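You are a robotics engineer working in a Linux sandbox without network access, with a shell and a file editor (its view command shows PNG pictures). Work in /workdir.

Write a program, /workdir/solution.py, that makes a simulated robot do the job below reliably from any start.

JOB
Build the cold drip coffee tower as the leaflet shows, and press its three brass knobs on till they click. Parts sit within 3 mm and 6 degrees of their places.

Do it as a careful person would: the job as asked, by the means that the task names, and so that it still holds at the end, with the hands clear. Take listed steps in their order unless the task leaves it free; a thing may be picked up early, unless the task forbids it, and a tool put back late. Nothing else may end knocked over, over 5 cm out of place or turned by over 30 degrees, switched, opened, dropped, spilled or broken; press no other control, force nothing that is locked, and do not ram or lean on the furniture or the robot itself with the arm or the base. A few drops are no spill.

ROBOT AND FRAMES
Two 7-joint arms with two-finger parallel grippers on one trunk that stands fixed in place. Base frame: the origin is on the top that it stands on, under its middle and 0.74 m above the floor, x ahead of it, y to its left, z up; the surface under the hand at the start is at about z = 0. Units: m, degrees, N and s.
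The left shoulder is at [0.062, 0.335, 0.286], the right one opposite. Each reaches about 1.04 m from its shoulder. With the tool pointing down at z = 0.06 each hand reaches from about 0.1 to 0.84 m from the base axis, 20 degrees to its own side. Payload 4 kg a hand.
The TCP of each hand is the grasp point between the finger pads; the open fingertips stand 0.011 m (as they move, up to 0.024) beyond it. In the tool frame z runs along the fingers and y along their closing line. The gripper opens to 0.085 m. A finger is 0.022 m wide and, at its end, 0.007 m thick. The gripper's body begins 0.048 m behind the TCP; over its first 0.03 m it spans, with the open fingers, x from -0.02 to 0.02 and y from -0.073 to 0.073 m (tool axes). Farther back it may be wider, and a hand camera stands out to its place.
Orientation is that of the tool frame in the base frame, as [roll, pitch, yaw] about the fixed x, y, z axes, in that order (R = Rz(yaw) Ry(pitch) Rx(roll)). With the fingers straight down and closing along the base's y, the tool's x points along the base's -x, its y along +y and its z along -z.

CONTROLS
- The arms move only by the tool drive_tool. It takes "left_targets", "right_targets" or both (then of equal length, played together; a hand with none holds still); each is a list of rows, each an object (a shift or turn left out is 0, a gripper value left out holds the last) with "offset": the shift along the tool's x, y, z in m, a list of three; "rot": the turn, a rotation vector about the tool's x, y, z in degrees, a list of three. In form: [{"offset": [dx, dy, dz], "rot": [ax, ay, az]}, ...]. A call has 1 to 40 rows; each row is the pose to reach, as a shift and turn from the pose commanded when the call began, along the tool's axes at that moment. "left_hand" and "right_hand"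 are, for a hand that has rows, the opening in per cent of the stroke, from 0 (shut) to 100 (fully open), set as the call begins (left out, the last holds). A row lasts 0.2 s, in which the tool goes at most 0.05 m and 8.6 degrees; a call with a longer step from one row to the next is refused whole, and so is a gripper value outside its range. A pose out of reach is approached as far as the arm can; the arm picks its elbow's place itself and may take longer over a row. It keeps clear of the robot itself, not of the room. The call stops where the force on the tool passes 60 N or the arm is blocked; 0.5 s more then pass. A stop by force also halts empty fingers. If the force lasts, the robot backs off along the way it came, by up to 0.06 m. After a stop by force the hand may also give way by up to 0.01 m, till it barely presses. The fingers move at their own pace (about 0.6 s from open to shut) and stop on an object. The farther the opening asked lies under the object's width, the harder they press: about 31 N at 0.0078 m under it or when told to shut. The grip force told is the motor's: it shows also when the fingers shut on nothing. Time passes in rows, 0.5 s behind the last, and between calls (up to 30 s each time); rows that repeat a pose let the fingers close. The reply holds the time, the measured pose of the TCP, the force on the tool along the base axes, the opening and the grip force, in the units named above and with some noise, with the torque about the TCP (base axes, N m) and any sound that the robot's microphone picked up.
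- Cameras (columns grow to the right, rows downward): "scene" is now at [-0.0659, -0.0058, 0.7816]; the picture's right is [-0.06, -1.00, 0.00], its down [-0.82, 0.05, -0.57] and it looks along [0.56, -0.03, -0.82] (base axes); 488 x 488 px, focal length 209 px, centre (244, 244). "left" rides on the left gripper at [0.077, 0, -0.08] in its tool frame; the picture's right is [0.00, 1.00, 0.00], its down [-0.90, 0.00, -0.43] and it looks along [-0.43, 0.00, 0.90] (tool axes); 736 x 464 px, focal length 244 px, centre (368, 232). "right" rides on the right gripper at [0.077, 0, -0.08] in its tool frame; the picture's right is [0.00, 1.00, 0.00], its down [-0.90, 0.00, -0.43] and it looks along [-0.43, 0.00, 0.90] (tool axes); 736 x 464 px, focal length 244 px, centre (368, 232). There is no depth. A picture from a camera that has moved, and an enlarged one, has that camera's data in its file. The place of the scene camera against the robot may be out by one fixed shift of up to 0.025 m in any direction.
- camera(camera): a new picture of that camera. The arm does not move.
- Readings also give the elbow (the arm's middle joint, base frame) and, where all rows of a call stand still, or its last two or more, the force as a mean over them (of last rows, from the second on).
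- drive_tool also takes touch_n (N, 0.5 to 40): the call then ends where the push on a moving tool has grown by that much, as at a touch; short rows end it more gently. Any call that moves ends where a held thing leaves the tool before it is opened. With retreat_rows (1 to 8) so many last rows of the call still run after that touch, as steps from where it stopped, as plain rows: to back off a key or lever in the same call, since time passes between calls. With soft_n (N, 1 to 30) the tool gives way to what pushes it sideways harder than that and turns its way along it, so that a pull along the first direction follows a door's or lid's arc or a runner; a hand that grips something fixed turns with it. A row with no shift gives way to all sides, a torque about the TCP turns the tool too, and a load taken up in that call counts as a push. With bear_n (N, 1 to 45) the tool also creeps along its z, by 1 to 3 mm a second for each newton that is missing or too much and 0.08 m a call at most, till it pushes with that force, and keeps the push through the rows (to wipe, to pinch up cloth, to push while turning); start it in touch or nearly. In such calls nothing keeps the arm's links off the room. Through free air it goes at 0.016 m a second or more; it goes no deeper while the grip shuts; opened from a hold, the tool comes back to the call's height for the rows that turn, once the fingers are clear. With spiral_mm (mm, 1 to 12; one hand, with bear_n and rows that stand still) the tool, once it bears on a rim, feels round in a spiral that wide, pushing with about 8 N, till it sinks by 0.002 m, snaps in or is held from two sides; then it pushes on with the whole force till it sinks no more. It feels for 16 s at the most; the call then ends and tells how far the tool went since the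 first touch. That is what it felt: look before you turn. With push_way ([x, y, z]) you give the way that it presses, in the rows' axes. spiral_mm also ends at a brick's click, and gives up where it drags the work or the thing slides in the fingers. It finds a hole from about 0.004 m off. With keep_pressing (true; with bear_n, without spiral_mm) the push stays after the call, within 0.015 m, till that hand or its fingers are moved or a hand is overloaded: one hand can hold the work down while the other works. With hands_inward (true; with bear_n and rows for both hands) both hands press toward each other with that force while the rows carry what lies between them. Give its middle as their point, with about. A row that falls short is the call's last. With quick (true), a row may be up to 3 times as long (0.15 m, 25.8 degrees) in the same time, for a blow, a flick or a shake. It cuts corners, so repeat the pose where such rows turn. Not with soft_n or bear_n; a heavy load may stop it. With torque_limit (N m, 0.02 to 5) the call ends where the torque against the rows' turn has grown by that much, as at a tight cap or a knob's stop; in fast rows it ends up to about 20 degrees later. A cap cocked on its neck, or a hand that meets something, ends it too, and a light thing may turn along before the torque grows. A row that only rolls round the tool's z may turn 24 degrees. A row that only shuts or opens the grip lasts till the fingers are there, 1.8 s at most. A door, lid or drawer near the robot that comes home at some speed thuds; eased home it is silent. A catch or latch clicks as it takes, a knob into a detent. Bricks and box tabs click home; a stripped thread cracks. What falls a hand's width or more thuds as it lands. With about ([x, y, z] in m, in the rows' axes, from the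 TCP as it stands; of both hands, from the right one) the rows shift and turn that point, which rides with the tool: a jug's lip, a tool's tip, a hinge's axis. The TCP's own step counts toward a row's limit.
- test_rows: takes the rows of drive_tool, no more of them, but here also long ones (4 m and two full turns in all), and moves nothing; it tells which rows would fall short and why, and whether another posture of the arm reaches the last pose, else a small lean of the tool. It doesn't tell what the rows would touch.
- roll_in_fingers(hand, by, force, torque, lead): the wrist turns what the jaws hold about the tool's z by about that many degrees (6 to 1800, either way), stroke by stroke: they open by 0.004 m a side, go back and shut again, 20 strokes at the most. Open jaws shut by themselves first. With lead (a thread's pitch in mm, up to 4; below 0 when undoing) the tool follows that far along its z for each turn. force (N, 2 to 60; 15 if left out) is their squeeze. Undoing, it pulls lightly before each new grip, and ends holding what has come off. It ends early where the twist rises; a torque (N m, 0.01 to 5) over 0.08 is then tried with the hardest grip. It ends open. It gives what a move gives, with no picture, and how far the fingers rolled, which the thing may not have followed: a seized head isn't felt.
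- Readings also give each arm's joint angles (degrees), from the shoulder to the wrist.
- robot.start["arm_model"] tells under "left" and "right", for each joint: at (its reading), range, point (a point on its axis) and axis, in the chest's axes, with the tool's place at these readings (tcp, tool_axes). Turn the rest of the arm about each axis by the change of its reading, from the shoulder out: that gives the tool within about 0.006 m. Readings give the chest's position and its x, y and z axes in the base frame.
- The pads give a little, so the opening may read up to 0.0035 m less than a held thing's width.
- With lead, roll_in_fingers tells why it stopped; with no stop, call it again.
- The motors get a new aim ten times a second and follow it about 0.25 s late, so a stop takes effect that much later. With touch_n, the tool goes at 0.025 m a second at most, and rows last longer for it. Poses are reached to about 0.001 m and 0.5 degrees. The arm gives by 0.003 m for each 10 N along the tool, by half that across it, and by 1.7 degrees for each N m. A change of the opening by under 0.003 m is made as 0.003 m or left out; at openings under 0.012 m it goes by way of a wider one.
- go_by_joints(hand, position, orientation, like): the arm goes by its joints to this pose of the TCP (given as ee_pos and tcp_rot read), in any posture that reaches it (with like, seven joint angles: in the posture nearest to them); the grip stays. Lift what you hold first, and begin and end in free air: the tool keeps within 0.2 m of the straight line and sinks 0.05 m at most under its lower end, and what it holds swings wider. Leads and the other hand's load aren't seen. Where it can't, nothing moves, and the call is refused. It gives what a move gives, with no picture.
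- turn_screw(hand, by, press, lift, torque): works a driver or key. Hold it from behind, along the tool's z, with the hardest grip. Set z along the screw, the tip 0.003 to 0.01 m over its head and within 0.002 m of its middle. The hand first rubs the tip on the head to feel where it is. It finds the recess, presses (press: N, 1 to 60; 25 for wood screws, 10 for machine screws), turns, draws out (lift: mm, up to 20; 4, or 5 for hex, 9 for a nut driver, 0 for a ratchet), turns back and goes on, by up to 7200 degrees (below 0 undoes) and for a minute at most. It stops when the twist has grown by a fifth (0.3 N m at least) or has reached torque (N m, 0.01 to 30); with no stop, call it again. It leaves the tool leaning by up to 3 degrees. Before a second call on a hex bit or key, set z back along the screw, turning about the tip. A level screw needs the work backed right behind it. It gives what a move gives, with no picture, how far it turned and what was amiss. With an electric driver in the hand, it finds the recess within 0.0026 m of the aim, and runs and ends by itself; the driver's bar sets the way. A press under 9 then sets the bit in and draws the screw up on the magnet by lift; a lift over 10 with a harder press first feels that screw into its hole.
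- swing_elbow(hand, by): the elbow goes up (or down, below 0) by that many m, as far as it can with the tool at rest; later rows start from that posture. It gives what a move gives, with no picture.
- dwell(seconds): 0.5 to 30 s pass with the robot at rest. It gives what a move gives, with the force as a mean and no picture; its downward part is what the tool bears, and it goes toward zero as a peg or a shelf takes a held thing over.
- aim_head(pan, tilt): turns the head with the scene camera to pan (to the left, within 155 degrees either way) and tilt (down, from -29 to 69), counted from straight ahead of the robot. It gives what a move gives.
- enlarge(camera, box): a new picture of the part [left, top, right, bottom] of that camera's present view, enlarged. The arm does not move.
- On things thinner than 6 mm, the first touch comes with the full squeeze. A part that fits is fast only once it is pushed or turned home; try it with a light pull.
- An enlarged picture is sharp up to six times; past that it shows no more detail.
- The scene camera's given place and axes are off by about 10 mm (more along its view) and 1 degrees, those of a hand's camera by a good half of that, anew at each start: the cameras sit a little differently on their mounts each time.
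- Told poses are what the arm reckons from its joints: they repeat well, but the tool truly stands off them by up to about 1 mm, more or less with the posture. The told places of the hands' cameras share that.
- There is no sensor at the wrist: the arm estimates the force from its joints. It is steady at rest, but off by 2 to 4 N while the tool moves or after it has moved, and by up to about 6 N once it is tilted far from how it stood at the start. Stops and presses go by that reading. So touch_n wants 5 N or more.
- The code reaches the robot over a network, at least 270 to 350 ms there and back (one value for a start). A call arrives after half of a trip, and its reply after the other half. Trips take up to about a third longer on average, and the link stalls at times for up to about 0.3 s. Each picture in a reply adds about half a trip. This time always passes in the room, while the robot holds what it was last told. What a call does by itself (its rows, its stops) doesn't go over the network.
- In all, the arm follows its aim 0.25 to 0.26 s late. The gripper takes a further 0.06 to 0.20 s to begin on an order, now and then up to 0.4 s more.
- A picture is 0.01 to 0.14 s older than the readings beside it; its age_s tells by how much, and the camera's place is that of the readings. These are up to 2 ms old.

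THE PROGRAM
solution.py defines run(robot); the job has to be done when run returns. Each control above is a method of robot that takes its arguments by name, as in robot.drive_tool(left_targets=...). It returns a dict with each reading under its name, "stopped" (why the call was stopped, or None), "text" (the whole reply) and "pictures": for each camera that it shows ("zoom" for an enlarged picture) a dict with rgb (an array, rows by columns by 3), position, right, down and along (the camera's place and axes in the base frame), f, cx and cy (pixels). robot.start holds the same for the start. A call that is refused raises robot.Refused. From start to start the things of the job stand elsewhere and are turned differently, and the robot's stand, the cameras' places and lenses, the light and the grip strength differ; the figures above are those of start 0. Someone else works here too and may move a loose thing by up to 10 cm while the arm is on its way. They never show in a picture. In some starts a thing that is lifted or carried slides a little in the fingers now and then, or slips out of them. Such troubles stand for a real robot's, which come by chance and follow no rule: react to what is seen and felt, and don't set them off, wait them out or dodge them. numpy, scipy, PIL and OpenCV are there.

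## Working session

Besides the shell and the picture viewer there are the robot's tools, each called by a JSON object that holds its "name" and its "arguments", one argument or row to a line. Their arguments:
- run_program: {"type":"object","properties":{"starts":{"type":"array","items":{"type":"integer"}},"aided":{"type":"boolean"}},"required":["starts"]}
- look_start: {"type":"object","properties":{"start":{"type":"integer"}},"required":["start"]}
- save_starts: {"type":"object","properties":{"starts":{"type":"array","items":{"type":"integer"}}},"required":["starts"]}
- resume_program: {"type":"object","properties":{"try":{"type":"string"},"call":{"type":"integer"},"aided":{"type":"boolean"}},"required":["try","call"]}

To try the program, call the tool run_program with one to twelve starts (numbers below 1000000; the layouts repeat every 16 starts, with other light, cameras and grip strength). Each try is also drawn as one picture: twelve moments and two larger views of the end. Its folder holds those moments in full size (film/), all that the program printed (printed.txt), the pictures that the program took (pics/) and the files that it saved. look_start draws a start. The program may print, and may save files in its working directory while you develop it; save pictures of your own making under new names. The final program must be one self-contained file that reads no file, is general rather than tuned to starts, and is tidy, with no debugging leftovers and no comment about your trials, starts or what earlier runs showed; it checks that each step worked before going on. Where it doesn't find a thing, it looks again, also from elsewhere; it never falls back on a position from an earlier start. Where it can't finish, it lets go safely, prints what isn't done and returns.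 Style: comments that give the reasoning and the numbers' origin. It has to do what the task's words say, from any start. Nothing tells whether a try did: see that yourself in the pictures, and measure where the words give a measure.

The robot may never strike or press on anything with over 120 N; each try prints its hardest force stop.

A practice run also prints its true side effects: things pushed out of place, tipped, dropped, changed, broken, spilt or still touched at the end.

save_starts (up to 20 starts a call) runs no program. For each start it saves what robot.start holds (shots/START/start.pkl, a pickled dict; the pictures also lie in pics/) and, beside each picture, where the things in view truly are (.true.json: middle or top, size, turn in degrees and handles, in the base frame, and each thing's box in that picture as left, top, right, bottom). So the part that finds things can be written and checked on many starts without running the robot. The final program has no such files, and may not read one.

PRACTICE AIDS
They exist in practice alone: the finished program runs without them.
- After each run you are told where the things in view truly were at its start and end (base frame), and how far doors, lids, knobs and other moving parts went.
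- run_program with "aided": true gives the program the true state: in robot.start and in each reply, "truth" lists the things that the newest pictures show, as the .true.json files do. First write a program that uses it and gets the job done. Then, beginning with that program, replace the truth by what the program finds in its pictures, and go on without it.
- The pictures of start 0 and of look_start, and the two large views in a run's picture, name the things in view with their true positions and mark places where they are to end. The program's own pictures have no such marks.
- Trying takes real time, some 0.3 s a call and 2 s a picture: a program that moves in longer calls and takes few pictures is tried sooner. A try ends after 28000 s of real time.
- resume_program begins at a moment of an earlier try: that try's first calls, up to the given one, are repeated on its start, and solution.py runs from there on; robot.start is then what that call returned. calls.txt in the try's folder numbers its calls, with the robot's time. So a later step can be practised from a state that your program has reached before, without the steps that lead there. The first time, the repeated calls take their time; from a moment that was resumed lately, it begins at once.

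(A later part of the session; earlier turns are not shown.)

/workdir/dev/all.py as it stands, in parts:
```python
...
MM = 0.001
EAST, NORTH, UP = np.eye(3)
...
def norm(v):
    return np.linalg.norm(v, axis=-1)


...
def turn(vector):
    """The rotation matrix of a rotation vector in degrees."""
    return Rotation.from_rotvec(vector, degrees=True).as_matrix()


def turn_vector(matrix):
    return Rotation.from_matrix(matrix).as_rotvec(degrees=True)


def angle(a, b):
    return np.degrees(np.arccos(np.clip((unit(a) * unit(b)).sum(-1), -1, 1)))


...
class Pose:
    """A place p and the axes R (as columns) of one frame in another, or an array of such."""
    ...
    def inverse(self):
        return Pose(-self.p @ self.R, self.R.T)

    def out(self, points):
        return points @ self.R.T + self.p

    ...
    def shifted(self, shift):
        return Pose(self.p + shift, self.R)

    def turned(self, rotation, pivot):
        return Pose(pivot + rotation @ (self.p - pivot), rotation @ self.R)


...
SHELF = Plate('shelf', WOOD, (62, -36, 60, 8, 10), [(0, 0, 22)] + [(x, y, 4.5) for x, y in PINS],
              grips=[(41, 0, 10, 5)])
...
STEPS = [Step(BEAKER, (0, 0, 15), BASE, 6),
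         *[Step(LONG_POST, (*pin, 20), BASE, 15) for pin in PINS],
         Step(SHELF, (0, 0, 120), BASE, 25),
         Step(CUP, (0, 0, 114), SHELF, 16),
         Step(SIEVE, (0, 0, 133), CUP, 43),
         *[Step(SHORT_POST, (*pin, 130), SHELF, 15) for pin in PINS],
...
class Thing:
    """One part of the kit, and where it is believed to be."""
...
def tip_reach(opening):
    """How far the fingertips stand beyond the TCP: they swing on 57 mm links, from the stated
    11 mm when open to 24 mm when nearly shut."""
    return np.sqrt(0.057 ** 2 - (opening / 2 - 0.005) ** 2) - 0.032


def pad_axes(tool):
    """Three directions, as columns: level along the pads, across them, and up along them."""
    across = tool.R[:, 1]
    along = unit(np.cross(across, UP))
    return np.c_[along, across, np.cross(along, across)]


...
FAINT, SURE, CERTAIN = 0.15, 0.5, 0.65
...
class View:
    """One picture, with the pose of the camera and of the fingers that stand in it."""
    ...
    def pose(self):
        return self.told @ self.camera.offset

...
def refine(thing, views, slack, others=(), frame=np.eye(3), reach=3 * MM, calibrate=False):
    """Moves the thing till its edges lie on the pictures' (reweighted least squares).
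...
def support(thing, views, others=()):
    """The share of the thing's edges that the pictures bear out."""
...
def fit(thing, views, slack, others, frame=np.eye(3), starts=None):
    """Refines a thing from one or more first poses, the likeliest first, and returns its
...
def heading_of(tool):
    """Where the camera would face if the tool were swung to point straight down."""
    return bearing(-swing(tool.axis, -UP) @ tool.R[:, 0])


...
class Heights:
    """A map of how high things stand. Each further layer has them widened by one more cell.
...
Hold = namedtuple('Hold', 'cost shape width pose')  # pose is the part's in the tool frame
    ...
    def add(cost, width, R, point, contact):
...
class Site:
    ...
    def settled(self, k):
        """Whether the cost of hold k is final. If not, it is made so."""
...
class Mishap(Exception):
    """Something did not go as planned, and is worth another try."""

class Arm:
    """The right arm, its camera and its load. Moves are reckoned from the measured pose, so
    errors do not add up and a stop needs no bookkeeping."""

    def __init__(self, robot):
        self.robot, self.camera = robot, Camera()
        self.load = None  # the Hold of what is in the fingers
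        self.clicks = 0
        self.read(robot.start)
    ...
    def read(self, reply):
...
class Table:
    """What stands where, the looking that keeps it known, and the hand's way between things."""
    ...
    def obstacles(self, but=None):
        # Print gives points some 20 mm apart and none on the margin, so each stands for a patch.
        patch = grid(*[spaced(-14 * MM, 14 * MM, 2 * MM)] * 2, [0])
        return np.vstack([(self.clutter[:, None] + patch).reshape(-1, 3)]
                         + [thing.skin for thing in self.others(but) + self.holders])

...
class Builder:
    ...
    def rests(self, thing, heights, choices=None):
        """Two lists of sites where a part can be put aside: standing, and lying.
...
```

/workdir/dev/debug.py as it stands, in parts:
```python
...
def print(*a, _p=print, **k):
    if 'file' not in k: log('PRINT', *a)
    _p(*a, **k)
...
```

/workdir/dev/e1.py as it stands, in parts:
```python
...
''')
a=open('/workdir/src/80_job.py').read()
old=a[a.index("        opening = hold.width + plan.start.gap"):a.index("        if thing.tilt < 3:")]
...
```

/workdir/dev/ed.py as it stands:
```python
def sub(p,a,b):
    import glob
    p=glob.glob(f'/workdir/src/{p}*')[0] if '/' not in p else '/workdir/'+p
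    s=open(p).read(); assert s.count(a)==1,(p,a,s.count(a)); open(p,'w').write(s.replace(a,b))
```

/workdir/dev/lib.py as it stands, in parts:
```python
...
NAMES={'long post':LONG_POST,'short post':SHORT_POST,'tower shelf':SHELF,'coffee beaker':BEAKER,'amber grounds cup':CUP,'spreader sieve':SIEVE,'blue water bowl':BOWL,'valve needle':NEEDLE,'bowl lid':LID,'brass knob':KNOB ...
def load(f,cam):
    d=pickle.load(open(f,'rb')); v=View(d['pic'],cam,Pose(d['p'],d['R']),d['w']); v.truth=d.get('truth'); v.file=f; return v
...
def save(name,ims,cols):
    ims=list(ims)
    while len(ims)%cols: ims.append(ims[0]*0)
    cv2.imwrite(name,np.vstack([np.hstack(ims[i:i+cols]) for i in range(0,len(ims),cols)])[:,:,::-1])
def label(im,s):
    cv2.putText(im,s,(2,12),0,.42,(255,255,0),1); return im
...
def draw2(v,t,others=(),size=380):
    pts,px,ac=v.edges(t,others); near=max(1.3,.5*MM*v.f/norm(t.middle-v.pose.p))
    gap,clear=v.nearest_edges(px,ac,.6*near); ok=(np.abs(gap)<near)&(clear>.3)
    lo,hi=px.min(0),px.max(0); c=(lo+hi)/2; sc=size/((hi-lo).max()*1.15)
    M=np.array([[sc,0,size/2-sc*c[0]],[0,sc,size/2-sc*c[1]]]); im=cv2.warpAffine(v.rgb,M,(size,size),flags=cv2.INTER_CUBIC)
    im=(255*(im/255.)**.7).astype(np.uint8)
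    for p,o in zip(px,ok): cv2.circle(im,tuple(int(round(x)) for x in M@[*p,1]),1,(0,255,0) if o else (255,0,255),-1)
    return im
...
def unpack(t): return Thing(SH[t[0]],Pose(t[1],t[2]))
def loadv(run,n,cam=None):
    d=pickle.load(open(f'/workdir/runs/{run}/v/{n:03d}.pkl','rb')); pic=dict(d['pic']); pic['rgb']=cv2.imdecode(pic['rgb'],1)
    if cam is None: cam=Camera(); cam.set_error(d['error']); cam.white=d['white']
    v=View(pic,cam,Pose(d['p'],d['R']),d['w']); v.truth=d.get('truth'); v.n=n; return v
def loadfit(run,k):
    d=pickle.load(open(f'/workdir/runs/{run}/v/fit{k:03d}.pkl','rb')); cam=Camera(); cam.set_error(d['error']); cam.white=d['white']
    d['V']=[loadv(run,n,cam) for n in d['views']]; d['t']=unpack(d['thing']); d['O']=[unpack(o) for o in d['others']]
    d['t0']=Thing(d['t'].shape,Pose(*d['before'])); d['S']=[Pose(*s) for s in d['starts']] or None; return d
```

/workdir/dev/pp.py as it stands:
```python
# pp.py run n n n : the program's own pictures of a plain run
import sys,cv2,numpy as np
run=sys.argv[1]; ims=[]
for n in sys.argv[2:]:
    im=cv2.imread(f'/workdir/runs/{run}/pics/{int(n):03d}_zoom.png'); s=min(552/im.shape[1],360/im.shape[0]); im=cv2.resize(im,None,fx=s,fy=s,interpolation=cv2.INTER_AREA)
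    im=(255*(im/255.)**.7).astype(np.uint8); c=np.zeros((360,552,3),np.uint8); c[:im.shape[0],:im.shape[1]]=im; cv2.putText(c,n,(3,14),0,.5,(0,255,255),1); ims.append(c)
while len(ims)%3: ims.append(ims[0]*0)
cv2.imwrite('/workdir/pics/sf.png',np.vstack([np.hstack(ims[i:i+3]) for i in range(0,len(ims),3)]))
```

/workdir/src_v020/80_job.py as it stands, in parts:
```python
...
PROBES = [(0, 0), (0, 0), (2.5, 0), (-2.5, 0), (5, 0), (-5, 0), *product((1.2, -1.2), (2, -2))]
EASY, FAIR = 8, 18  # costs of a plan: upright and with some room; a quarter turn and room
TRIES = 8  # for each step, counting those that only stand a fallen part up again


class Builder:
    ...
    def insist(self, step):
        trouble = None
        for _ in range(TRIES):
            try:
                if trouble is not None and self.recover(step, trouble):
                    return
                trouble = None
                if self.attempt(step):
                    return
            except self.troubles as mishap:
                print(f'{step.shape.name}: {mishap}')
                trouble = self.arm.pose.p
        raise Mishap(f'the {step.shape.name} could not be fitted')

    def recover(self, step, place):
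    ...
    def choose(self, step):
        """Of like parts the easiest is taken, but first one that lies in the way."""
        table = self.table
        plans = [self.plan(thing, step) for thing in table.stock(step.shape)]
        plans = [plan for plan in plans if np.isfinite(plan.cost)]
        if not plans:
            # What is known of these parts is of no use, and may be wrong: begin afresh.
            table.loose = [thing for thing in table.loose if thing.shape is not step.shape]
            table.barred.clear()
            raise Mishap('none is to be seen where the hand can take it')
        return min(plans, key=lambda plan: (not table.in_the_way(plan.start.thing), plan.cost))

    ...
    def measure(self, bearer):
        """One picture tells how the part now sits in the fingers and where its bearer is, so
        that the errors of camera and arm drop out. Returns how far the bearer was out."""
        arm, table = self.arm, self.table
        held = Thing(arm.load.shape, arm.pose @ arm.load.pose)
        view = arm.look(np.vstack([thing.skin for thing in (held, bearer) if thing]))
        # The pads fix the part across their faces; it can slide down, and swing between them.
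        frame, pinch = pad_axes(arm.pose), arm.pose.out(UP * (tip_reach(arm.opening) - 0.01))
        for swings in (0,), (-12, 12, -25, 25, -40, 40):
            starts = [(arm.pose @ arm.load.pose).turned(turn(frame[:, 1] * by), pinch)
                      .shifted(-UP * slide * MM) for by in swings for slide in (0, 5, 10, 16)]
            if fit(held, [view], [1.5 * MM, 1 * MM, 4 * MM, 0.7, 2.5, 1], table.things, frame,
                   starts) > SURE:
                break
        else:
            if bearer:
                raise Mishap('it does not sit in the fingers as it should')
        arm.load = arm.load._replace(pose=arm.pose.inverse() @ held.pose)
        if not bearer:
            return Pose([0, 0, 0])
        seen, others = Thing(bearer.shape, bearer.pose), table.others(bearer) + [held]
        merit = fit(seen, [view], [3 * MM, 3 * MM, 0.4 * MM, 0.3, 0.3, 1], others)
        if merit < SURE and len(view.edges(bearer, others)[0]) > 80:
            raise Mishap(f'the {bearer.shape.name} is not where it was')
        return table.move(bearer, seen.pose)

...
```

```bash
cd /workdir; grep -A22 "===== shelf 11" runs/022_start99/log.txt | cut -c1-190; cat > dev/plain.py <<'EOF'
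from lib import *
import json
def plainv(run,n,cam,mount,w):
    pic=json.load(open(f'/workdir/runs/{run}/pics/{n:03d}_zoom.json')); pic['rgb']=cv2.imread(f'/workdir/runs/{run}/pics/{n:03d}_zoom.png')[:,:,::-1]
    v=View(pic,cam,Pose([0,0,0]),w); v.tool=v.told@mount.inverse(); v.n=n; return v
EOF
cat > dev/t42.py <<'EOF'
from plain import *
v0=loadv('022_start99',20); cam=v0.camera; mount=v0.tool.inverse()@v0.told
for n in 218,224,227,232,236,241:
    v=plainv('021_start99',n,cam,mount,.041); print(n,v.tool.p*1e3,'tilt',angle(v.tool.axis,-UP),v.tool.axis,'head',heading_of(v.tool))
EOF
cd dev; OMP_NUM_THREADS=1 python t42.py
```

```text
[ 393.5] ===== shelf 11
[ 393.5] PLAN shelf [270.8 150.5  27.2] tilt 0.1 err [-0.2 -0.5  0.2] true tilt 0 cost 2.94 hold 2.0 w 41 pitch 0 HOME take tilt 0 head -45 leave tilt 0 head -45 0.1s
[ 398.7]   #183 drive 18 {} -> [252.  131.8 125.7] F [0.3, 1.2, -0.3] w 25.6 q [ 47  42 -34  89  26  58  47] ez 0.6 
[ 400.3]   #184 drive 2 {'right_hand': 67.1} -> [252.3 131.7 126. ] F [0.3, 1.3, -0.4] w 57.6 q [ 47  41 -34  89  26  57  47] ez 0.6 
[ 401.9]   #185 drive 4 {} -> [251.3 131.1  87.4] F [2.0, 0.9, -0.3] w 57.6 q [ 48  44 -32  93  28  51  44] ez 0.59 
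[ 401.9] FIT41 [47] 0.92 moved [ 0.4 -0.3  0.1] shelf [271.1 150.3  27.3] tilt 0.1 err [ 0.1 -0.7  0.3] true tilt 0
[ 405.9]   #187 drive 13 {'touch_n': 8} -> [252.  130.9  39.4] F [1.0, 1.5, -1.1] w 57.6 q [ 49  49 -30  94  31  46  43] ez 0.57 
[ 408.0]   #188 drive 2 {'right_hand': 0.0} -> [251.7 130.8  39.9] F [1.0, 0.9, -1.2] w 40.4 q [ 49  49 -30  94  31  46  43] ez 0.57 
[ 412.1]   #189 drive 16 {} -> [ 480.7 -127.6  288. ] F [1.8, 0.5, -2.3] w 40.4 q [  2  27 -38  81  17  78  95] ez 0.66 
[ 413.4]   #190 drive 3 {} -> [ 480.9 -126.4  281.2] F [1.0, 0.4, -2.5] w 40.4 q [  2  28 -38  81  17  77  94] ez 0.66 
[ 413.4] FIT42 [48] 0.83 moved [0.5 0.1 0.8] shelf [ 500.9 -107.   269.4] tilt 1.2 err [-0.1 -0.   0.4] true tilt 1
[ 413.4] FIT43 [48] 0.89 moved [-0.6  0.   0. ] shelf [ 500.4 -107.7  133. ] tilt 0.1 err [-0.6 -0.7  0. ] true tilt 0
[ 416.2]   #192 drive 6 {'touch_n': 8} -> [ 481.2 -127.2  265.1] F [1.6, 1.3, -1.3] w 40.4 q [  1  29 -38  83  17  75  95] ez 0.66 
[ 419.2]   #193 drive 10 {'touch_n': 8} -> [ 481.1 -127.3  239.9] F [1.1, 2.1, -0.2] w 40.4 q [  2  30 -37  86  18  70  94] ez 0.65 TOUCH row 10
[ 419.2] LOWER True [ 0.5 -0.   1.1]
[ 420.8]   #194 drive 2 {'right_hand': 58.8} -> [ 480.  -127.5  239.9] F [0.7, 2.0, -0.4] w 49.6 q [  2  30 -37  86  18  70  94] ez 0.65 
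[ 422.2]   #195 drive 3 {} -> [ 480.1 -126.9  285.2] F [0.8, 0.6, -1.6] w 49.6 q [  2  28 -38  81  17  78  95] ez 0.66 
[ 422.2] FIT44 [49] 0.87 moved [0.4 0.2 0.2] shelf [ 500.8 -107.5  227.2] tilt 0.0 err [ 0.8 -0.5  0.2] true tilt 0
[ 422.2] ===== knob 12
[ 422.2] PLAN knob [355.5 -26.5  17.8] tilt 1.2 err [-0.5 -0.5 -0.2] true tilt 0 cost 1.63 hold 0.0 w 18 pitch 0 HOME take tilt 1 head -130 leave tilt 0 head -155 2.0s
[ 428.7]   #197 drive 15 {} -> [355.7 -27.2 232.6] F [1.5, 0.7, -0.5] w 49.6 q [ 30  22 -22  95   8  66  -3] ez 0.68 
[ 430.1]   #198 drive 2 {'right_hand': 40.0} -> [356.4 -27.  232.5] F [1.3, 0.9, -0.8] w 33.5 q [ 29  22 -22  95   8  66  -3] ez 0.68 
[ 432.5]   #199 drive 8 {} -> [355.4 -26.8  82.2] F [1.6, 1.8, -2.2] w 33.5 q [ 33  35 -17 107  14  41  -8] ez 0.63 
218 [251.35 130.84  87.98] tilt 0.15359684757703876 [-0. -0. -1.] head -45.16935737237113
224 [ 480.94 -127.13  282.31] tilt 0.35571850004389244 [ 0.01  0.   -1.  ] head -44.98852145583531
227 [ 482.84 -130.14  286.07] tilt 10.860806530157188 [-0.13  0.13 -0.98] head -46.754405253734134
232 [ 482.4  -130.7   286.76] tilt 12.01911372990167 [-0.14  0.16 -0.98] head -47.23982818267535
236 [ 486.38 -132.5   286.61] tilt 21.362301032919216 [-0.27  0.25 -0.93] head -44.19888720279118
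241 [ 484.12 -130.32  283.06] tilt 21.57669086796999 [-0.27  0.25 -0.93] head -44.6647691729612
```

```bash
cd /workdir/dev; cat > t43.py <<'EOF'
from plain import *
d=loadfit('022_start99',42); v0=d['V'][0]; cam=v0.camera; mount=v0.tool.inverse()@v0.told
load=v0.tool.inverse()@d['t0'].pose; O=d['O']; ims=[]
def say(t,v):
    rel=v.tool.inverse()@t.pose; rv=turn_vector(rel.R@load0.R.T); return f"mid {t.middle*1e3} tilt {t.tilt:.1f} axis {t.pose.axis} in hand rot {rv} shift {(rel.p-load0.p)*1e3}"
load0=load
for n in 224,227,232,236:
    v=plainv('021_start99',n,cam,mount,.0404); tool=v.tool
    held=Thing(SHELF,tool@load); frame,pinch=pad_axes(tool),tool.out(UP*(tip_reach(.0404)-.01))
    for swings in (0,),(-12,12,-25,25,-40,40):
        starts=[(tool@load).turned(turn(frame[:,1]*by),pinch).shifted(-UP*s*MM) for by in swings for s in (0,5,10,16)]
        m=fit(held,[v],[1.5*MM,MM,4*MM,.7,2.5,1],O,frame,starts)
        if m>SURE: break
    print(n,'prog',swings,f'{m:.2f}',say(held,v)); ims.append(label(draw2(v,held,O,400),f'{n} prog {m:.2f}'))
    load=tool.inverse()@held.pose
    best=Thing(SHELF,held.pose)
    starts=[(tool@load0).turned(turn(frame[:,1]*by)@turn(frame[:,0]*bx),pinch).shifted(-UP*s*MM) for by in range(-30,31,6) for bx in (0,-8,8,-16,16) for s in (0,5)]
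    res=[]
    for s in starts:
        t=Thing(SHELF,s); refine(t,[v],[3*MM,2*MM,4*MM,8,8,3],O,frame); res.append((support(t,[v],O),t))
    m,t=max(res,key=lambda r:r[0]); print(n,'best',f'{m:.2f}',say(t,v)); ims.append(label(draw2(v,t,O,400),f'{n} best {m:.2f}'))
save('/workdir/pics/sf.png',ims,4)
EOF
OMP_NUM_THREADS=1 python t43.py
```

```text
224 prog (0,) 0.55 mid [ 500.7  -105.86  265.96] tilt 7.5 axis [-0.1   0.08  0.99] in hand rot [-0.29 -7.3  -1.29] shift [0.36 1.46 3.58]
224 best 0.88 mid [ 500.61 -107.71  258.87] tilt 10.5 axis [0.11 0.14 0.98] in hand rot [10.78 -0.88  0.11] shift [-0.62 -1.13 12.9 ]
227 prog (0,) 0.56 mid [ 500.76 -107.51  268.48] tilt 1.1 axis [-0.01  0.02  1.  ] in hand rot [  0.25 -11.95  -2.03] shift [-0.18  1.18  5.01]
227 best 0.91 mid [ 499.8  -108.2   262.72] tilt 14.7 axis [0.25 0.01 0.97] in hand rot [10.64 -1.02  0.09] shift [-0.63 -1.08 12.84]
232 prog (0,) 0.89 mid [ 500.58 -109.33  268.91] tilt 9.2 axis [-0.12  0.11  0.99] in hand rot [ -0.71 -21.21   0.72] shift [-2.78  0.33  4.92]
232 best 0.89 mid [ 500.57 -109.33  268.9 ] tilt 9.3 axis [-0.12  0.11  0.99] in hand rot [ -0.89 -21.34   0.72] shift [-2.79  0.33  4.89]
236 prog (0,) 0.92 mid [ 501.16 -108.33  269.22] tilt 0.3 axis [-0. -0.  1.] in hand rot [ -0.82 -21.33   0.73] shift [-2.81  0.33  4.89]
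236 best 0.93 mid [ 501.16 -108.33  269.23] tilt 0.4 axis [-0.   -0.01  1.  ] in hand rot [ -0.85 -21.33   0.72] shift [-2.8   0.33  4.88]
```

View /workdir/pics/sf.png

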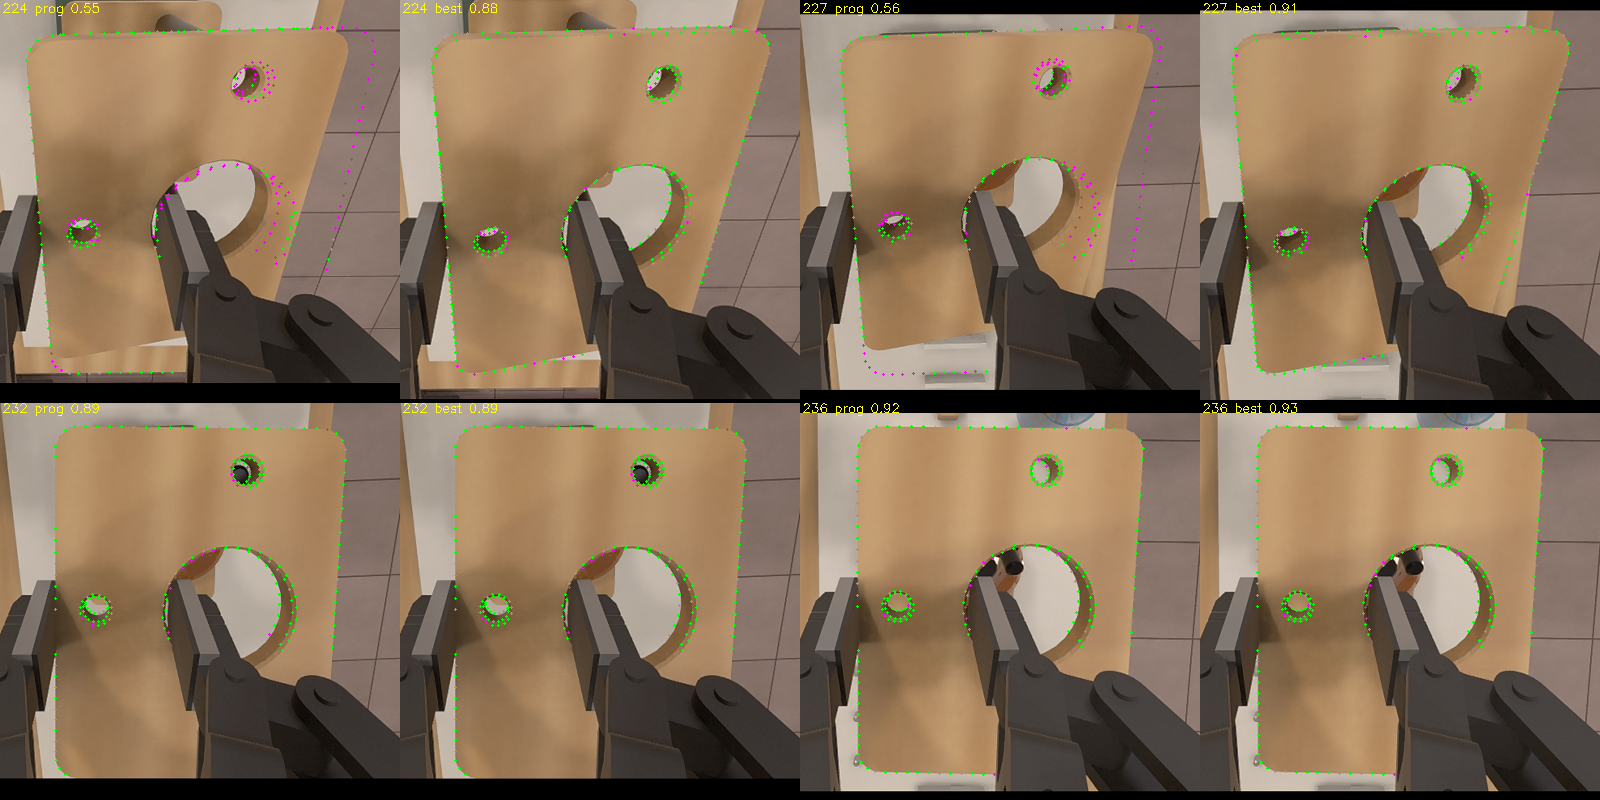

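```bash
cd /workdir/dev; cat > t44.py <<'EOF'
from lib import *
import collections
M=collections.defaultdict(list); low=[]
for f in sorted(glob.glob('/workdir/runs/0[12][0-9]_start*/v/fit*.pkl')):
    run=f.split('/')[-3]
    if int(run[:3])<14: continue
    d=pickle.load(open(f,'rb'))
    if abs(d['slack'][0]-.0015)<1e-6 and abs(d['slack'][2]-.004)<1e-6:
        M[d['thing'][0]].append(d['merit'])
        if d['merit']<.72: low.append((run,int(f[-7:-4]),d['thing'][0],round(float(d['merit']),2)))
for k,m in M.items(): print(k,len(m),np.percentile(m,[0,2,5,10,25,50,90]))
pickle.dump(low,open('/tmp/low.pkl','wb')); print(len(low),collections.Counter(l[2] for l in low))
EOF
OMP_NUM_THREADS=1 python t44.py; cd ..; paste -d' ' <(grep enlarge runs/021_start102/calls.txt | cut -d' ' -f1,2) <(ls runs/021_start102/pics/*zoom.png | sed 's/.*\///; s/_zoom.png//' | sort -n) | awk '{printf "%s:%s ", $3, int($2)}'
```

```text
beaker 60 [0.62 0.69 0.69 0.72 0.74 0.79 0.82]
long post 193 [0.42 0.51 0.62 0.69 0.72 0.75 0.8 ]
shelf 113 [0.5  0.71 0.76 0.78 0.81 0.83 0.86]
cup 61 [0.41 0.5  0.6  0.68 0.73 0.77 0.83]
sieve 74 [0.67 0.74 0.75 0.77 0.79 0.82 0.86]
short post 246 [0.51 0.63 0.66 0.67 0.7  0.74 0.81]
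knob 181 [0.3  0.33 0.36 0.45 0.73 0.78 0.85]
bowl 44 [0.67 0.68 0.69 0.7  0.71 0.74 0.78]
needle 57 [0.52 0.63 0.67 0.68 0.72 0.76 0.81]
lid 42 [0.67 0.69 0.71 0.72 0.76 0.78 0.82]
232 Counter({'short post': 93, 'long post': 42, 'knob': 40, 'bowl': 14, 'needle': 14, 'cup': 14, 'beaker': 6, 'lid': 5, 'shelf': 3, 'sieve': 1})
008:23 012:34 016:39 019:44 020:44 023:46 027:52 028:52 030:54 034:60 035:60 037:63 041:67 045:73 049:79 053:85 058:123 066:140 070:146 073:152 078:185 082:192 085:198 090:240 094:247 097:254 102:280 105:287 109:293 113:319 116:325 119:330 123:335 126:340 129:344 133:380 136:387 139:394 144:432 147:439 150:446 155:477 158:484 161:491 165:529 168:534 171:540 174:545 177:550 180:555 184:592 187:599 190:606 195:629 198:636 201:643 205:663 208:668 211:672 214:677 217:682 220:688 224:724 227:731 230:738 235:778 238:785 241:792 246:830 251:843 256:851 263:866 275:889 280:898 291:918 296:931 301:940 305:948 310:961 316:970 320:978 325:990 330:999 334:1007 340:1019 345:1028 349:1035 354:1047 359:1055 363:1064 372:1078 377:1088 384:1100 387:1106 390:1112 394:1123 400:1136 405:1145 409:1153 414:1165 419:1174 423:1181 429:1194 434:1203 438:1212 443:1224 448:1232 452:1241 457:1253 463:1261 472:1280 477:1291 482:1299 491:1318 497:1331 502:1339 511:1358 516:1371 521:1380 526:1393 531:1405 536:1413 540:1421 545:1433 550:1441 
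```

```bash
cd /workdir; python dev/pp.py 021_start102 58 66 70 78 82 85 246 251 256
```

```text
(no output)
```

View /workdir/pics/sf.png

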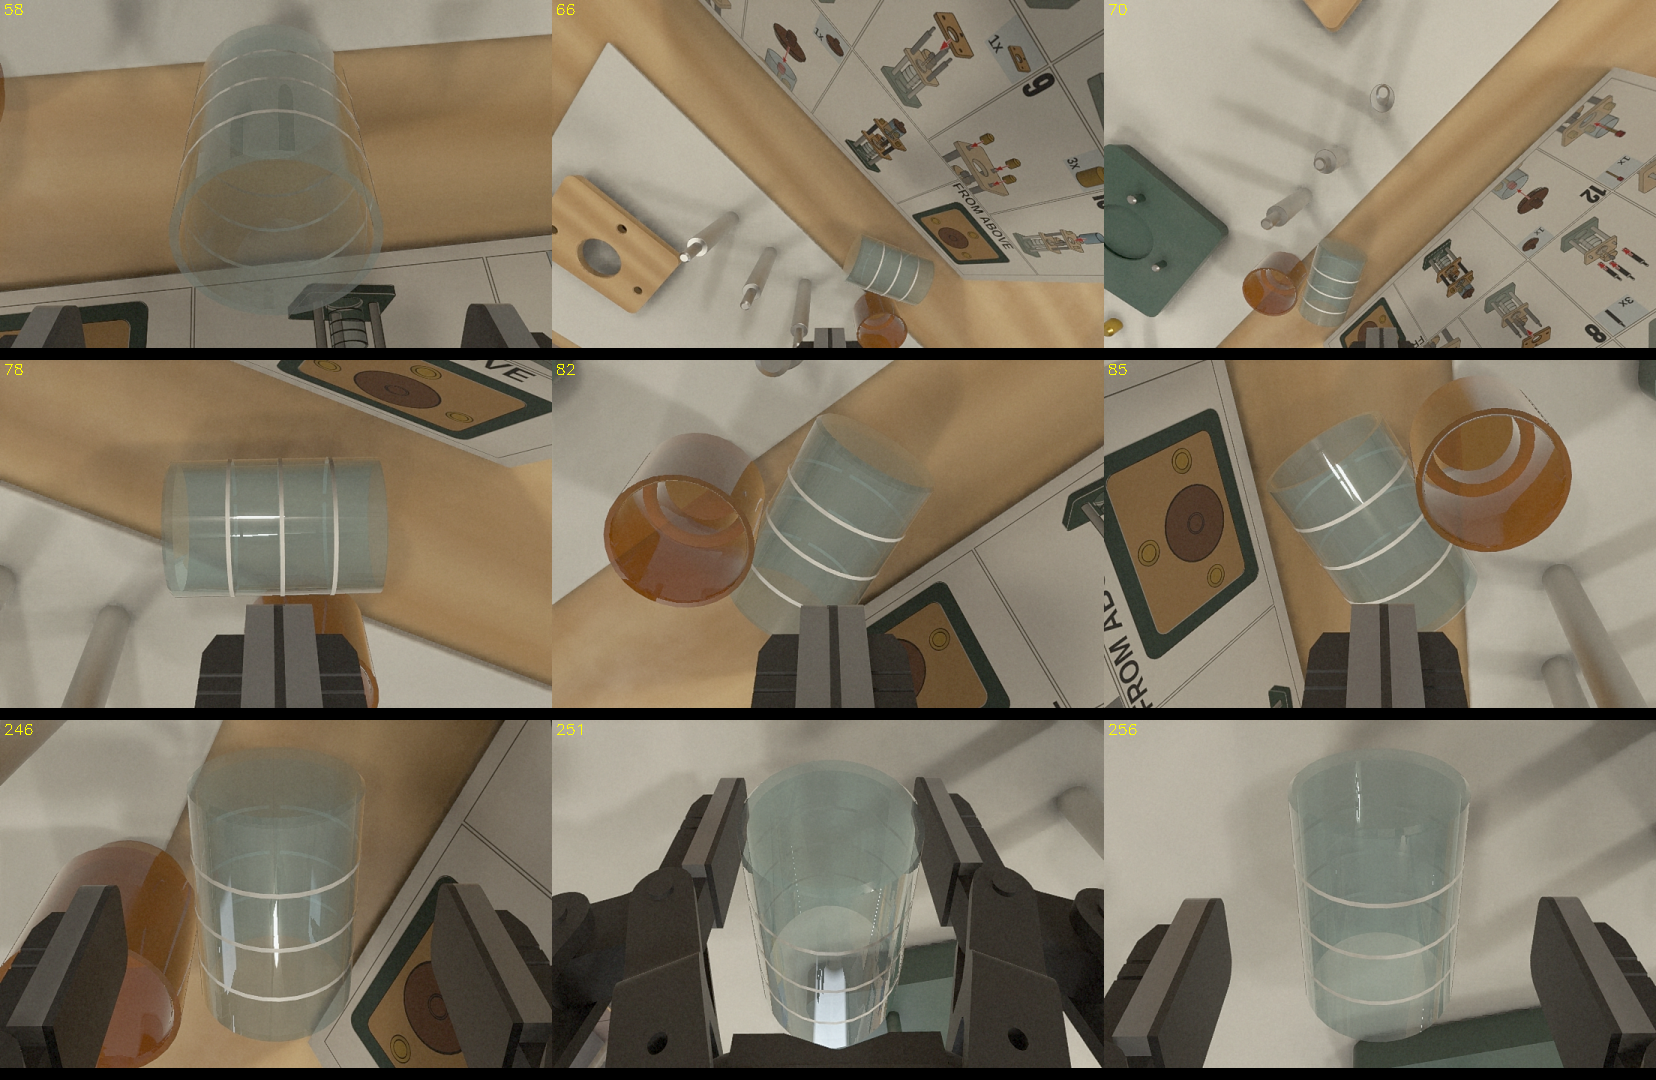

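```bash
cd /workdir/dev; cat > t45.py <<'EOF'
from lib import *
import time
low=pickle.load(open('/tmp/low.pkl','rb')); seen=set(); SL=[1.5*MM,MM,4*MM,.7,2.5,1]
for run,k,name,m in low:
    if not .5<m<.66: continue
    d=loadfit(run,k); v=d['V'][0]
    if len(d['S'] or [])!=4: continue
    w=2*abs(v.fingers[0,:,1]).min(); tool=v.tool; frame=d['frame']; pinch=tool.out(UP*(tip_reach(w)-.01)); p0=d['S'][0]; t=Thing(d['t'].shape,p0)
    droops=[0] if t.shape.round else [0,-5,5,-10,10]; t0=time.process_time()
    starts=[p0.turned(turn(frame@[dr,by,0]),pinch).shifted(-UP*s*MM) for dr in droops for by in (0,-12,12,-25,25,-40,40) for s in (0,5,10,16)]
    m2=fit(t,[v],SL,d['O'],frame,starts); ch=norm(t.ends-d['t'].ends).max()*1e3
    tr=[(norm(t.middle-x['centre']),x) for x in v.truth or [] if NAMES.get(x['name']) is t.shape]
    e=min(tr,key=lambda x:x[0])[1] if tr else None
    print(run,k,name,m,f'-> {m2:.2f} change {ch:.1f} {time.process_time()-t0:.1f}s', '' if ch<.1 else (f"tilt {d['t'].tilt:.0f}->{t.tilt:.0f}", e and (e['tilt'],(d['t'].middle-e['centre'])*1e3,(t.middle-e['centre'])*1e3)))
EOF
OMP_NUM_THREADS=1 python t45.py
```

```text
014_start38 31 short post 0.63 -> 0.65 change 0.4 1.0s ('tilt 1->1', None)
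014_start38 47 knob 0.57 -> 0.66 change 0.4 1.1s ('tilt 1->1', None)
014_start40 30 short post 0.64 -> 0.62 change 0.9 1.0s ('tilt 1->1', None)
014_start40 46 knob 0.65 -> 0.68 change 0.5 1.0s ('tilt 0->1', None)
014_start41 14 long post 0.65 -> 0.67 change 0.1 1.1s ('tilt 0->0', None)
015_start18 38 short post 0.61 -> 0.61 change 0.0 1.0s 
015_start24 38 short post 0.64 -> 0.64 change 0.0 1.0s 
015_start24 79 knob 0.58 -> 0.55 change 12.8 1.1s ('tilt 91->60', (1, array([-0.05,  1.06, -0.05]), array([ 1.72,  0.8 , -7.63])))
015_start43 71 knob 0.53 -> 0.63 change 9.2 1.1s ('tilt 89->37', (99, array([-3.39,  3.69,  0.34]), array([-0.51,  1.59,  2.12])))
015_start43 80 knob 0.64 -> 0.80 change 0.1 1.2s ('tilt 1->1', (90, array([ 0.73, 10.31,  1.36]), array([ 0.72, 10.37,  1.37])))
015_start44 24 shelf 0.58 -> 0.86 change 6.0 7.8s ('tilt 7->10', (10, array([1.07, 0.76, 5.41]), array([ 1.06, -0.51,  0.08])))
015_start48 14 long post 0.65 -> 0.65 change 0.0 1.1s 
015_start51 34 cup 0.6 -> 0.60 change 0.0 1.4s 
017_start69 96 needle 0.63 -> 0.63 change 0.0 0.9s 
017_start71 34 short post 0.65 -> 0.65 change 0.0 1.0s 
017_start71 42 short post 0.53 -> 0.53 change 0.0 1.0s 
017_start72 10 beaker 0.62 -> 0.62 change 0.0 1.2s 
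018_start65 37 long post 0.61 -> 0.61 change 0.0 0.9s 
018_start74 30 short post 0.63 -> 0.63 change 0.0 0.8s 
018_start75 48 long post 0.65 -> 0.65 change 0.0 0.9s 
018_start75 50 long post 0.64 -> 0.64 change 0.0 0.9s 
018_start75 55 long post 0.51 -> 0.51 change 0.0 0.9s 
018_start75 57 long post 0.63 -> 0.63 change 0.0 1.0s 
018_start75 65 long post 0.54 -> 0.70 change 36.7 1.0s ('tilt 3->27', (160, array([-12.62,  12.8 ,  36.29]), array([-5.28,  4.42, 41.  ])))
018_start75 67 long post 0.52 -> 0.59 change 35.9 1.0s ('tilt 2->26', (156, array([-16.16,  16.94,  28.78]), array([-9.39,  9.06, 38.37])))
018_start79 58 cup 0.63 -> 0.63 change 0.0 1.1s 
019_start74 22 cup 0.55 -> 0.55 change 0.0 1.2s 
019_start74 32 short post 0.62 -> 0.62 change 0.0 1.0s 
019_start74 104 short post 0.64 -> 0.64 change 0.0 1.0s 
019_start75 18 long post 0.62 -> 0.62 change 0.0 1.0s 
019_start81 14 long post 0.62 -> 0.62 change 0.0 1.0s 
019_start81 192 short post 0.51 -> 0.74 change 10.3 0.9s ('tilt 3->10', (5, array([-0.09, -1.66,  1.29]), array([-0.21,  1.97,  0.24])))
019_start81 227 needle 0.52 -> 0.52 change 0.0 0.9s 
020_start92 30 short post 0.6 -> 0.60 change 0.0 1.0s 
020_start93 30 short post 0.64 -> 0.64 change 0.0 0.9s 
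```

```bash
cd /workdir; cat > /tmp/e2.py <<'EOF'
import sys; sys.path.insert(0,'/workdir/dev')
from ed import sub
s=open('/workdir/src/80_job.py').read()
a=s.index("        # The pads fix the part across their faces;"); b=s.index("        if not bearer:\n            return Pose([0, 0, 0])")
s=s[:a]+'''        # A part can slide down the pads and swing between them; a thin shelf can also droop.
        frame, pinch = pad_axes(arm.pose), arm.pose.out(UP * (tip_reach(arm.opening) - 0.01))
        droops = [0] if held.shape.round else [0, -5, 5, -10, 10]
        starts = [held.pose.turned(turn(frame @ [droop, by, 0]), pinch).shifted(-UP * slide * MM)
                  for droop, by, slide in product(droops, SWINGS, SLIDES)]
        for some in starts[:len(SLIDES)], starts:
            merit = fit(held, [view], IN_FINGERS, table.things, frame, some)
            if merit > CERTAIN:
                break
        arm.load = arm.load._replace(pose=arm.pose.inverse() @ held.pose)
        # A drooping shelf would snap straight at a touch, jam on the pins and pull a post off.
        if bearer and (merit < SURE or abs(angle(held.pose.axis, frame[:, 1]) - 90) > 4):
            raise Mishap('it does not sit in the fingers as it should')
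'''+s[b:]
open('/workdir/src/80_job.py','w').write(s)
sub('80','''EASY, FAIR = 8, 18''','''SWINGS, SLIDES = (0, -6, 6, -12, 12, -25, 25, -40, 40), (0, 5, 10, 16)  # first guesses: degrees, mm
IN_FINGERS = [1.5 * MM, 1 * MM, 4 * MM, 0.7, 2.5, 1]  # slack of a held part, about such a guess
EASY, FAIR = 8, 18''')
sub('80','''TRIES = 8  # for each step, counting those that only stand a fallen part up again
''','''TRIES = 10  # for each step, counting those that only stand a fallen part up again
''')
sub('80','''        trouble = None
        for _ in range(TRIES):
            try:''','''        trouble, tries = None, 0
        while tries < TRIES:
            tries += 1
            try:''')
sub('80','''                trouble = self.arm.pose.p
''','''                trouble = self.arm.pose.p
                tries += 2 * isinstance(mishap, Lost)  # a search of the whole table is slow
''')
sub('80','''raise Mishap('none is to be seen''','''raise Lost('none is to be seen''')
sub('60','''class Arm:''','''class Lost(Mishap):
    """The part that is needed has not been found, or cannot be taken where it is."""


class Arm:''')
EOF
python /tmp/e2.py; ./build.sh; sed -n '/def measure/,/def set_down/p' src/80_job.py
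cat > dev/askew.py <<'EOF'


# development only: pretend once per shelf that it sits askew, and end after the second shelf
_A = set()
_measure = Builder.measure
def measure(self, bearer):
    r = _measure(self, bearer); n = len(self.table.tower)
    if bearer and self.arm.load.shape is SHELF and n not in _A:
        _A.add(n); raise Mishap('FAKE askew')
    return r
Builder.measure = measure
del STEPS[11:]
EOF
sed -i 's/^del STEPS\[11:\]/_press = Builder.press\ndef press(self, knob): raise Mishap("enough")\nBuilder.press = press/' dev/askew.py; ./build.sh dbg dev/askew.py
```

```text
1865 solution.py
    def measure(self, bearer):
        """One picture tells how the part now sits in the fingers and where its bearer is, so
        that the errors of camera and arm drop out. Returns how far the bearer was out."""
        arm, table = self.arm, self.table
        held = Thing(arm.load.shape, arm.pose @ arm.load.pose)
        view = arm.look(np.vstack([thing.skin for thing in (held, bearer) if thing]))
        # A part can slide down the pads and swing between them; a thin shelf can also droop.
        frame, pinch = pad_axes(arm.pose), arm.pose.out(UP * (tip_reach(arm.opening) - 0.01))
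        droops = [0] if held.shape.round else [0, -5, 5, -10, 10]
        starts = [held.pose.turned(turn(frame @ [droop, by, 0]), pinch).shifted(-UP * slide * MM)
                  for droop, by, slide in product(droops, SWINGS, SLIDES)]
        for some in starts[:len(SLIDES)], starts:
            merit = fit(held, [view], IN_FINGERS, table.things, frame, some)
            if merit > CERTAIN:
                break
        arm.load = arm.load._replace(pose=arm.pose.inverse() @ held.pose)
        # A drooping shelf would snap straight at a touch, jam on the pins and pull a post off.
        if bearer and (merit < SURE or abs(angle(held.pose.axis, frame[:, 1]) - 90) > 4):
            raise Mishap('it does not sit in the fingers as it should')
        if not bearer:
            return Pose([0, 0, 0])
        seen, others = Thing(bearer.shape, bearer.pose), table.others(bearer) + [held]
        merit = fit(seen, [view], [3 * MM, 3 * MM, 0.4 * MM, 0.3, 0.3, 1], others)
        if merit < SURE and len(view.edges(bearer, others)[0]) > 80:
            raise Mishap(f'the {bearer.shape.name} is not where it was')
        return table.move(bearer, seen.pose)

    def set_down(self, goal, site):
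1959 solution.py
```

{"name": "run_program", "arguments": {
  "starts": [110,111],
  "aided": true
}}

```text
start 110: the program ran to its end; ended at 777 s after 318 calls; force stops 0; side effects: none; picture: runs/023_start110/film.png
truly, at the start (base frame, m): long post middle [0.591, -0.399, 0.071], turned 135.0 degrees; short post middle [0.286, -0.095, 0.061], turned 135.0 degrees; long post middle [0.552, -0.361, 0.071], turned 135.0 degrees; short post middle [0.247, -0.057, 0.061], turned 135.0 degrees; long post middle [0.513, -0.322, 0.071], turned 135.0 degrees; short post middle [0.209, -0.018, 0.061], turned 135.0 degrees; tower shelf middle [0.72, -0.369, 0.027], turned 135.0 degrees; tower shelf middle [0.235, 0.115, 0.027], turned 135.0 degrees; coffee beaker middle [0.653, -0.112, 0.05], turned 9.0 degrees; amber grounds cup middle [0.645, -0.219, 0.039], turned 39.0 degrees; spreader sieve middle [0.545, -0.442, 0.033], turned 57.0 degrees; blue water bowl middle [0.434, 0.013, 0.046], turned 144.0 degrees; valve needle middle [0.371, -0.039, 0.045], turned 135.0 degrees; bowl lid middle [0.385, 0.153, 0.022], turned -65.0 degrees; brass knob middle [0.322, -0.14, 0.018], turned -61.0 degrees; cold drip tower leaflet middle [0.381, -0.569, 0.133], turned 153.0 degrees
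truly, at the end (base frame, m): long post middle [0.511, -0.165, 0.091], turned 110.0 degrees; short post middle [0.511, -0.165, 0.191], turned 106.0 degrees; long post middle [0.443, -0.098, 0.091], turned 80.0 degrees; short post middle [0.443, -0.097, 0.191], turned 80.0 degrees; long post middle [0.441, -0.167, 0.091], turned -180.0 degrees; short post middle [0.442, -0.167, 0.191], turned 70.0 degrees; tower shelf middle [0.466, -0.142, 0.227], turned 135.0 degrees; tower shelf middle [0.465, -0.142, 0.133], turned 135.0 degrees; coffee beaker middle [0.475, -0.134, 0.065], turned 12.0 degrees; amber grounds cup middle [0.474, -0.133, 0.153], turned 49.0 degrees; spreader sieve middle [0.474, -0.133, 0.17], turned 124.0 degrees; blue water bowl middle [0.434, 0.013, 0.046], turned 144.0 degrees; valve needle middle [0.371, -0.039, 0.045], turned 135.0 degrees; bowl lid middle [0.385, 0.153, 0.022], turned -65.0 degrees; brass knob middle [0.266, -0.023, 0.018], turned -8.0 degrees; brass knob middle [0.442, -0.167, 0.243], turned 155.0 degrees
beaker: it slipped out of the fingers
shelf: FAKE askew
shelf: FAKE askew
Stopped: enough. Not fitted: knob, knob, bowl, needle, lid

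start 111: the program ran to its end; ended at 765 s after 315 calls; force stops 0; side effects: none; picture: runs/023_start111/film.png
truly, at the start (base frame, m): long post middle [0.626, -0.364, 0.071], turned 135.0 degrees; short post middle [0.322, -0.06, 0.061], turned 135.0 degrees; long post middle [0.587, -0.325, 0.071], turned 135.0 degrees; short post middle [0.283, -0.021, 0.061], turned 135.0 degrees; long post middle [0.548, -0.286, 0.071], turned 135.0 degrees; short post middle [0.244, 0.018, 0.061], turned 135.0 degrees; tower shelf middle [0.755, -0.334, 0.027], turned 135.0 degrees; tower shelf middle [0.271, 0.151, 0.027], turned 135.0 degrees; coffee beaker middle [0.704, -0.056, 0.05], turned -2.0 degrees; amber grounds cup middle [0.459, -0.245, 0.039], turned -168.0 degrees; spreader sieve middle [0.815, -0.165, 0.037], turned 77.0 degrees; blue water bowl middle [0.481, 0.064, 0.046], turned 135.0 degrees; valve needle middle [0.407, -0.003, 0.045], turned 135.0 degrees; bowl lid middle [0.604, 0.017, 0.022], turned -151.0 degrees; brass knob middle [0.395, 0.04, 0.018], turned -159.0 degrees; brass knob middle [0.445, -0.008, 0.018], turned 61.0 degrees
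truly, at the end (base frame, m): long post middle [0.478, -0.062, 0.091], turned 90.0 degrees; short post middle [0.477, -0.131, 0.191], turned 70.0 degrees; long post middle [0.546, -0.13, 0.091], turned 100.0 degrees; short post middle [0.477, -0.062, 0.191], turned 81.0 degrees; long post middle [0.476, -0.131, 0.091], turned 180.0 degrees; short post middle [0.546, -0.13, 0.191], turned 100.0 degrees; tower shelf middle [0.501, -0.107, 0.227], turned 135.0 degrees; tower shelf middle [0.5, -0.107, 0.133], turned 135.0 degrees; coffee beaker middle [0.51, -0.099, 0.065], turned 3.0 degrees; amber grounds cup middle [0.508, -0.099, 0.153], turned -158.0 degrees; spreader sieve middle [0.508, -0.099, 0.17], turned 91.0 degrees; blue water bowl middle [0.481, 0.064, 0.046], turned 135.0 degrees; valve needle middle [0.407, -0.003, 0.045], turned 135.0 degrees; bowl lid middle [0.604, 0.017, 0.022], turned -151.0 degrees; brass knob middle [0.395, 0.04, 0.018], turned -159.0 degrees; brass knob middle [0.445, -0.008, 0.018], turned 61.0 degrees
shelf: FAKE askew
shelf: FAKE askew
Stopped: enough. Not fitted: knob, knob, bowl, needle, lid
```

```bash
cd /workdir; grep -A60 -m1 "FAKE" runs/023_start111/log.txt | grep -v "  #.*drive [0-9]* {} " | cut -c1-180 | head -32; OMP_NUM_THREADS=1; cd dev; cat > t46.py <<'EOF'
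from plain import *
import t14, lib
d=loadfit('022_start99',42); v0=d['V'][0]; cam=v0.camera; mount=v0.tool.inverse()@v0.told
load=v0.tool.inverse()@d['t0'].pose
st=pickle.load(open(sorted(glob.glob('/workdir/runs/022_start99/v/state*.pkl'))[10],'rb'))
class A: pass
arm=A(); v=plainv('021_start99',224,cam,mount,.0404); arm.pose=v.tool; arm.opening=.0404; arm.look=lambda *a:v; arm.load=Hold(0,SHELF,.041,load)
B=Builder.__new__(Builder); B.arm=arm; T=B.table=Table(arm)
T.tower=[unpack(t) for t in st['tower']]; T.loose=[unpack(t) for t in st['loose'] if t[0]!='shelf']; T.holders=[unpack(t) for t in st['holders']]; T.clutter=st['clutter']; T.bare=st['bare']; print(len(T.tower))
try: B.measure(T.tower[5])
except Mishap as m: print('Mishap',m,turn_vector(arm.load.pose.R@load.R.T))
held=Thing(SHELF,arm.pose@arm.load.pose)
for sites in B.rests(held,Heights(T.obstacles()),[arm.load]):
    for s in sites: s.settled(0); print(s.thing.middle,s.costs)
EOF
python t46.py
```

```text
[ 242.4] PRINT shelf: FAKE askew
[ 250.8]   #110 drive 15 {'touch_n': 8} -> [ 640.2 -219.7   30.1] F [-0.5, -0.2, 2.0] w 40.8 q [ 13  54   4  73  -4  53 -52] ez 0.53 TOUCH row 9
[ 252.2]   #111 drive 2 {'right_hand': 58.8} -> [ 640.3 -219.6   29.9] F [0.5, 0.4, 1.5] w 50.0 q [ 13  54   4  73  -4  53 -52] ez 0.53 
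[ 274.6] FIT20 [31, 32, 33] 0.67 moved [ 0.2 -0.   0. ] base [ 500.2 -106.    25. ] tilt 0.1 
[ 298.5] FIT21 [34, 35, 36] 0.24 moved [0. 0. 0.] shelf [ 500.1 -106.   133. ] tilt 0.0 err [-159.9   95.   120. ] true tilt 0
[ 298.5] FIT22 [34, 35, 36] 0.77 moved [-0.1  0.2 -0.5] cup [ 458.7 -243.8   38.7] tilt 0.5 err [-0.3  1.2 -0.3] true tilt 0
[ 298.5] FIT23 [34, 35, 36] 0.78 moved [-0.1  0.1  0.4] lid [603.   18.8  22.6] tilt 0.4 err [-1.   1.8  0.6] true tilt 0
[ 298.5] FIT24 [34, 35, 36] 0.74 moved [-0.2  0.2 -0.2] needle [405.8  -2.2  45.6] tilt 0.2 err [-1.2  0.8  0.6] true tilt 0
[ 298.5] FIT25 [34, 35, 36] 0.73 moved [0.1 0.3 0.1] knob [443.9  -6.3  18.1] tilt 0.8 err [-1.1  1.7  0.1] true tilt 0
[ 298.5] SEARCH shelf [34, 35, 36] 9.6s 
          0.26 shelf [ 422.3 -291.6    7.9] tilt 8.0 err [-237.7  -90.6   -5.1] true tilt 0 
          0.24 shelf [ 599.1 -141.1    9.3] tilt 4.4 err [-60.9  59.9  -3.7] true tilt 0 
          0.23 shelf [ 625.9 -212.6   21.8] tilt 9.5 err [-34.1 -11.6   8.8] true tilt 0
[ 332.2] SEARCH shelf [37, 38, 39] 28.0s 
          0.36 shelf [ 421.8 -335.7   44.1] tilt 63.1 err [-238.2 -134.7   31.1] true tilt 0
[ 332.2] FIT26 [37, 38, 39] 0.41 moved [0. 0. 0.] shelf [ 422.3 -291.6    7.9] tilt 8.0 err [-237.7  -90.6   -5.1] true tilt 0
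[ 386.9] SEARCH shelf [40, 41, 42] 20.3s 
          0.27 shelf [ 607.  -143.9   33.6] tilt 61.2 err [-53.   57.1  20.6] true tilt 0
[ 386.9] FIT27 [40, 41, 42] 0.28 moved [0. 0. 0.] shelf [ 599.1 -141.1    9.3] tilt 4.4 err [-60.9  59.9  -3.7] true tilt 0
[ 433.3] SEARCH shelf [43, 44, 45] 6.1s 
          0.80 shelf [ 659.3 -199.4   13.6] tilt 0.1 err [-0.7  1.6  0.6] true tilt 0
[ 433.3] FIT28 [43, 44, 45] 0.80 moved [33.4 13.2 -8.3] shelf [ 659.3 -199.4   13.6] tilt 0.1 err [-0.7  1.6  0.6] true tilt 0
[ 433.3] ===== shelf 5
11
Mishap it does not sit in the fingers as it should [10.41 -0.66  0.07]
[ 0.65 -0.22  0.01] [inf]
[ 0.64 -0.21  0.01] [inf]
[ 0.63 -0.22  0.01] [inf]
[ 0.64 -0.23  0.01] [inf]
[ 0.69 -0.07  0.01] [inf]
[ 0.68 -0.06  0.01] [inf]
[ 0.67 -0.08  0.01] [inf]
[ 0.69 -0.09  0.01] [inf]
```

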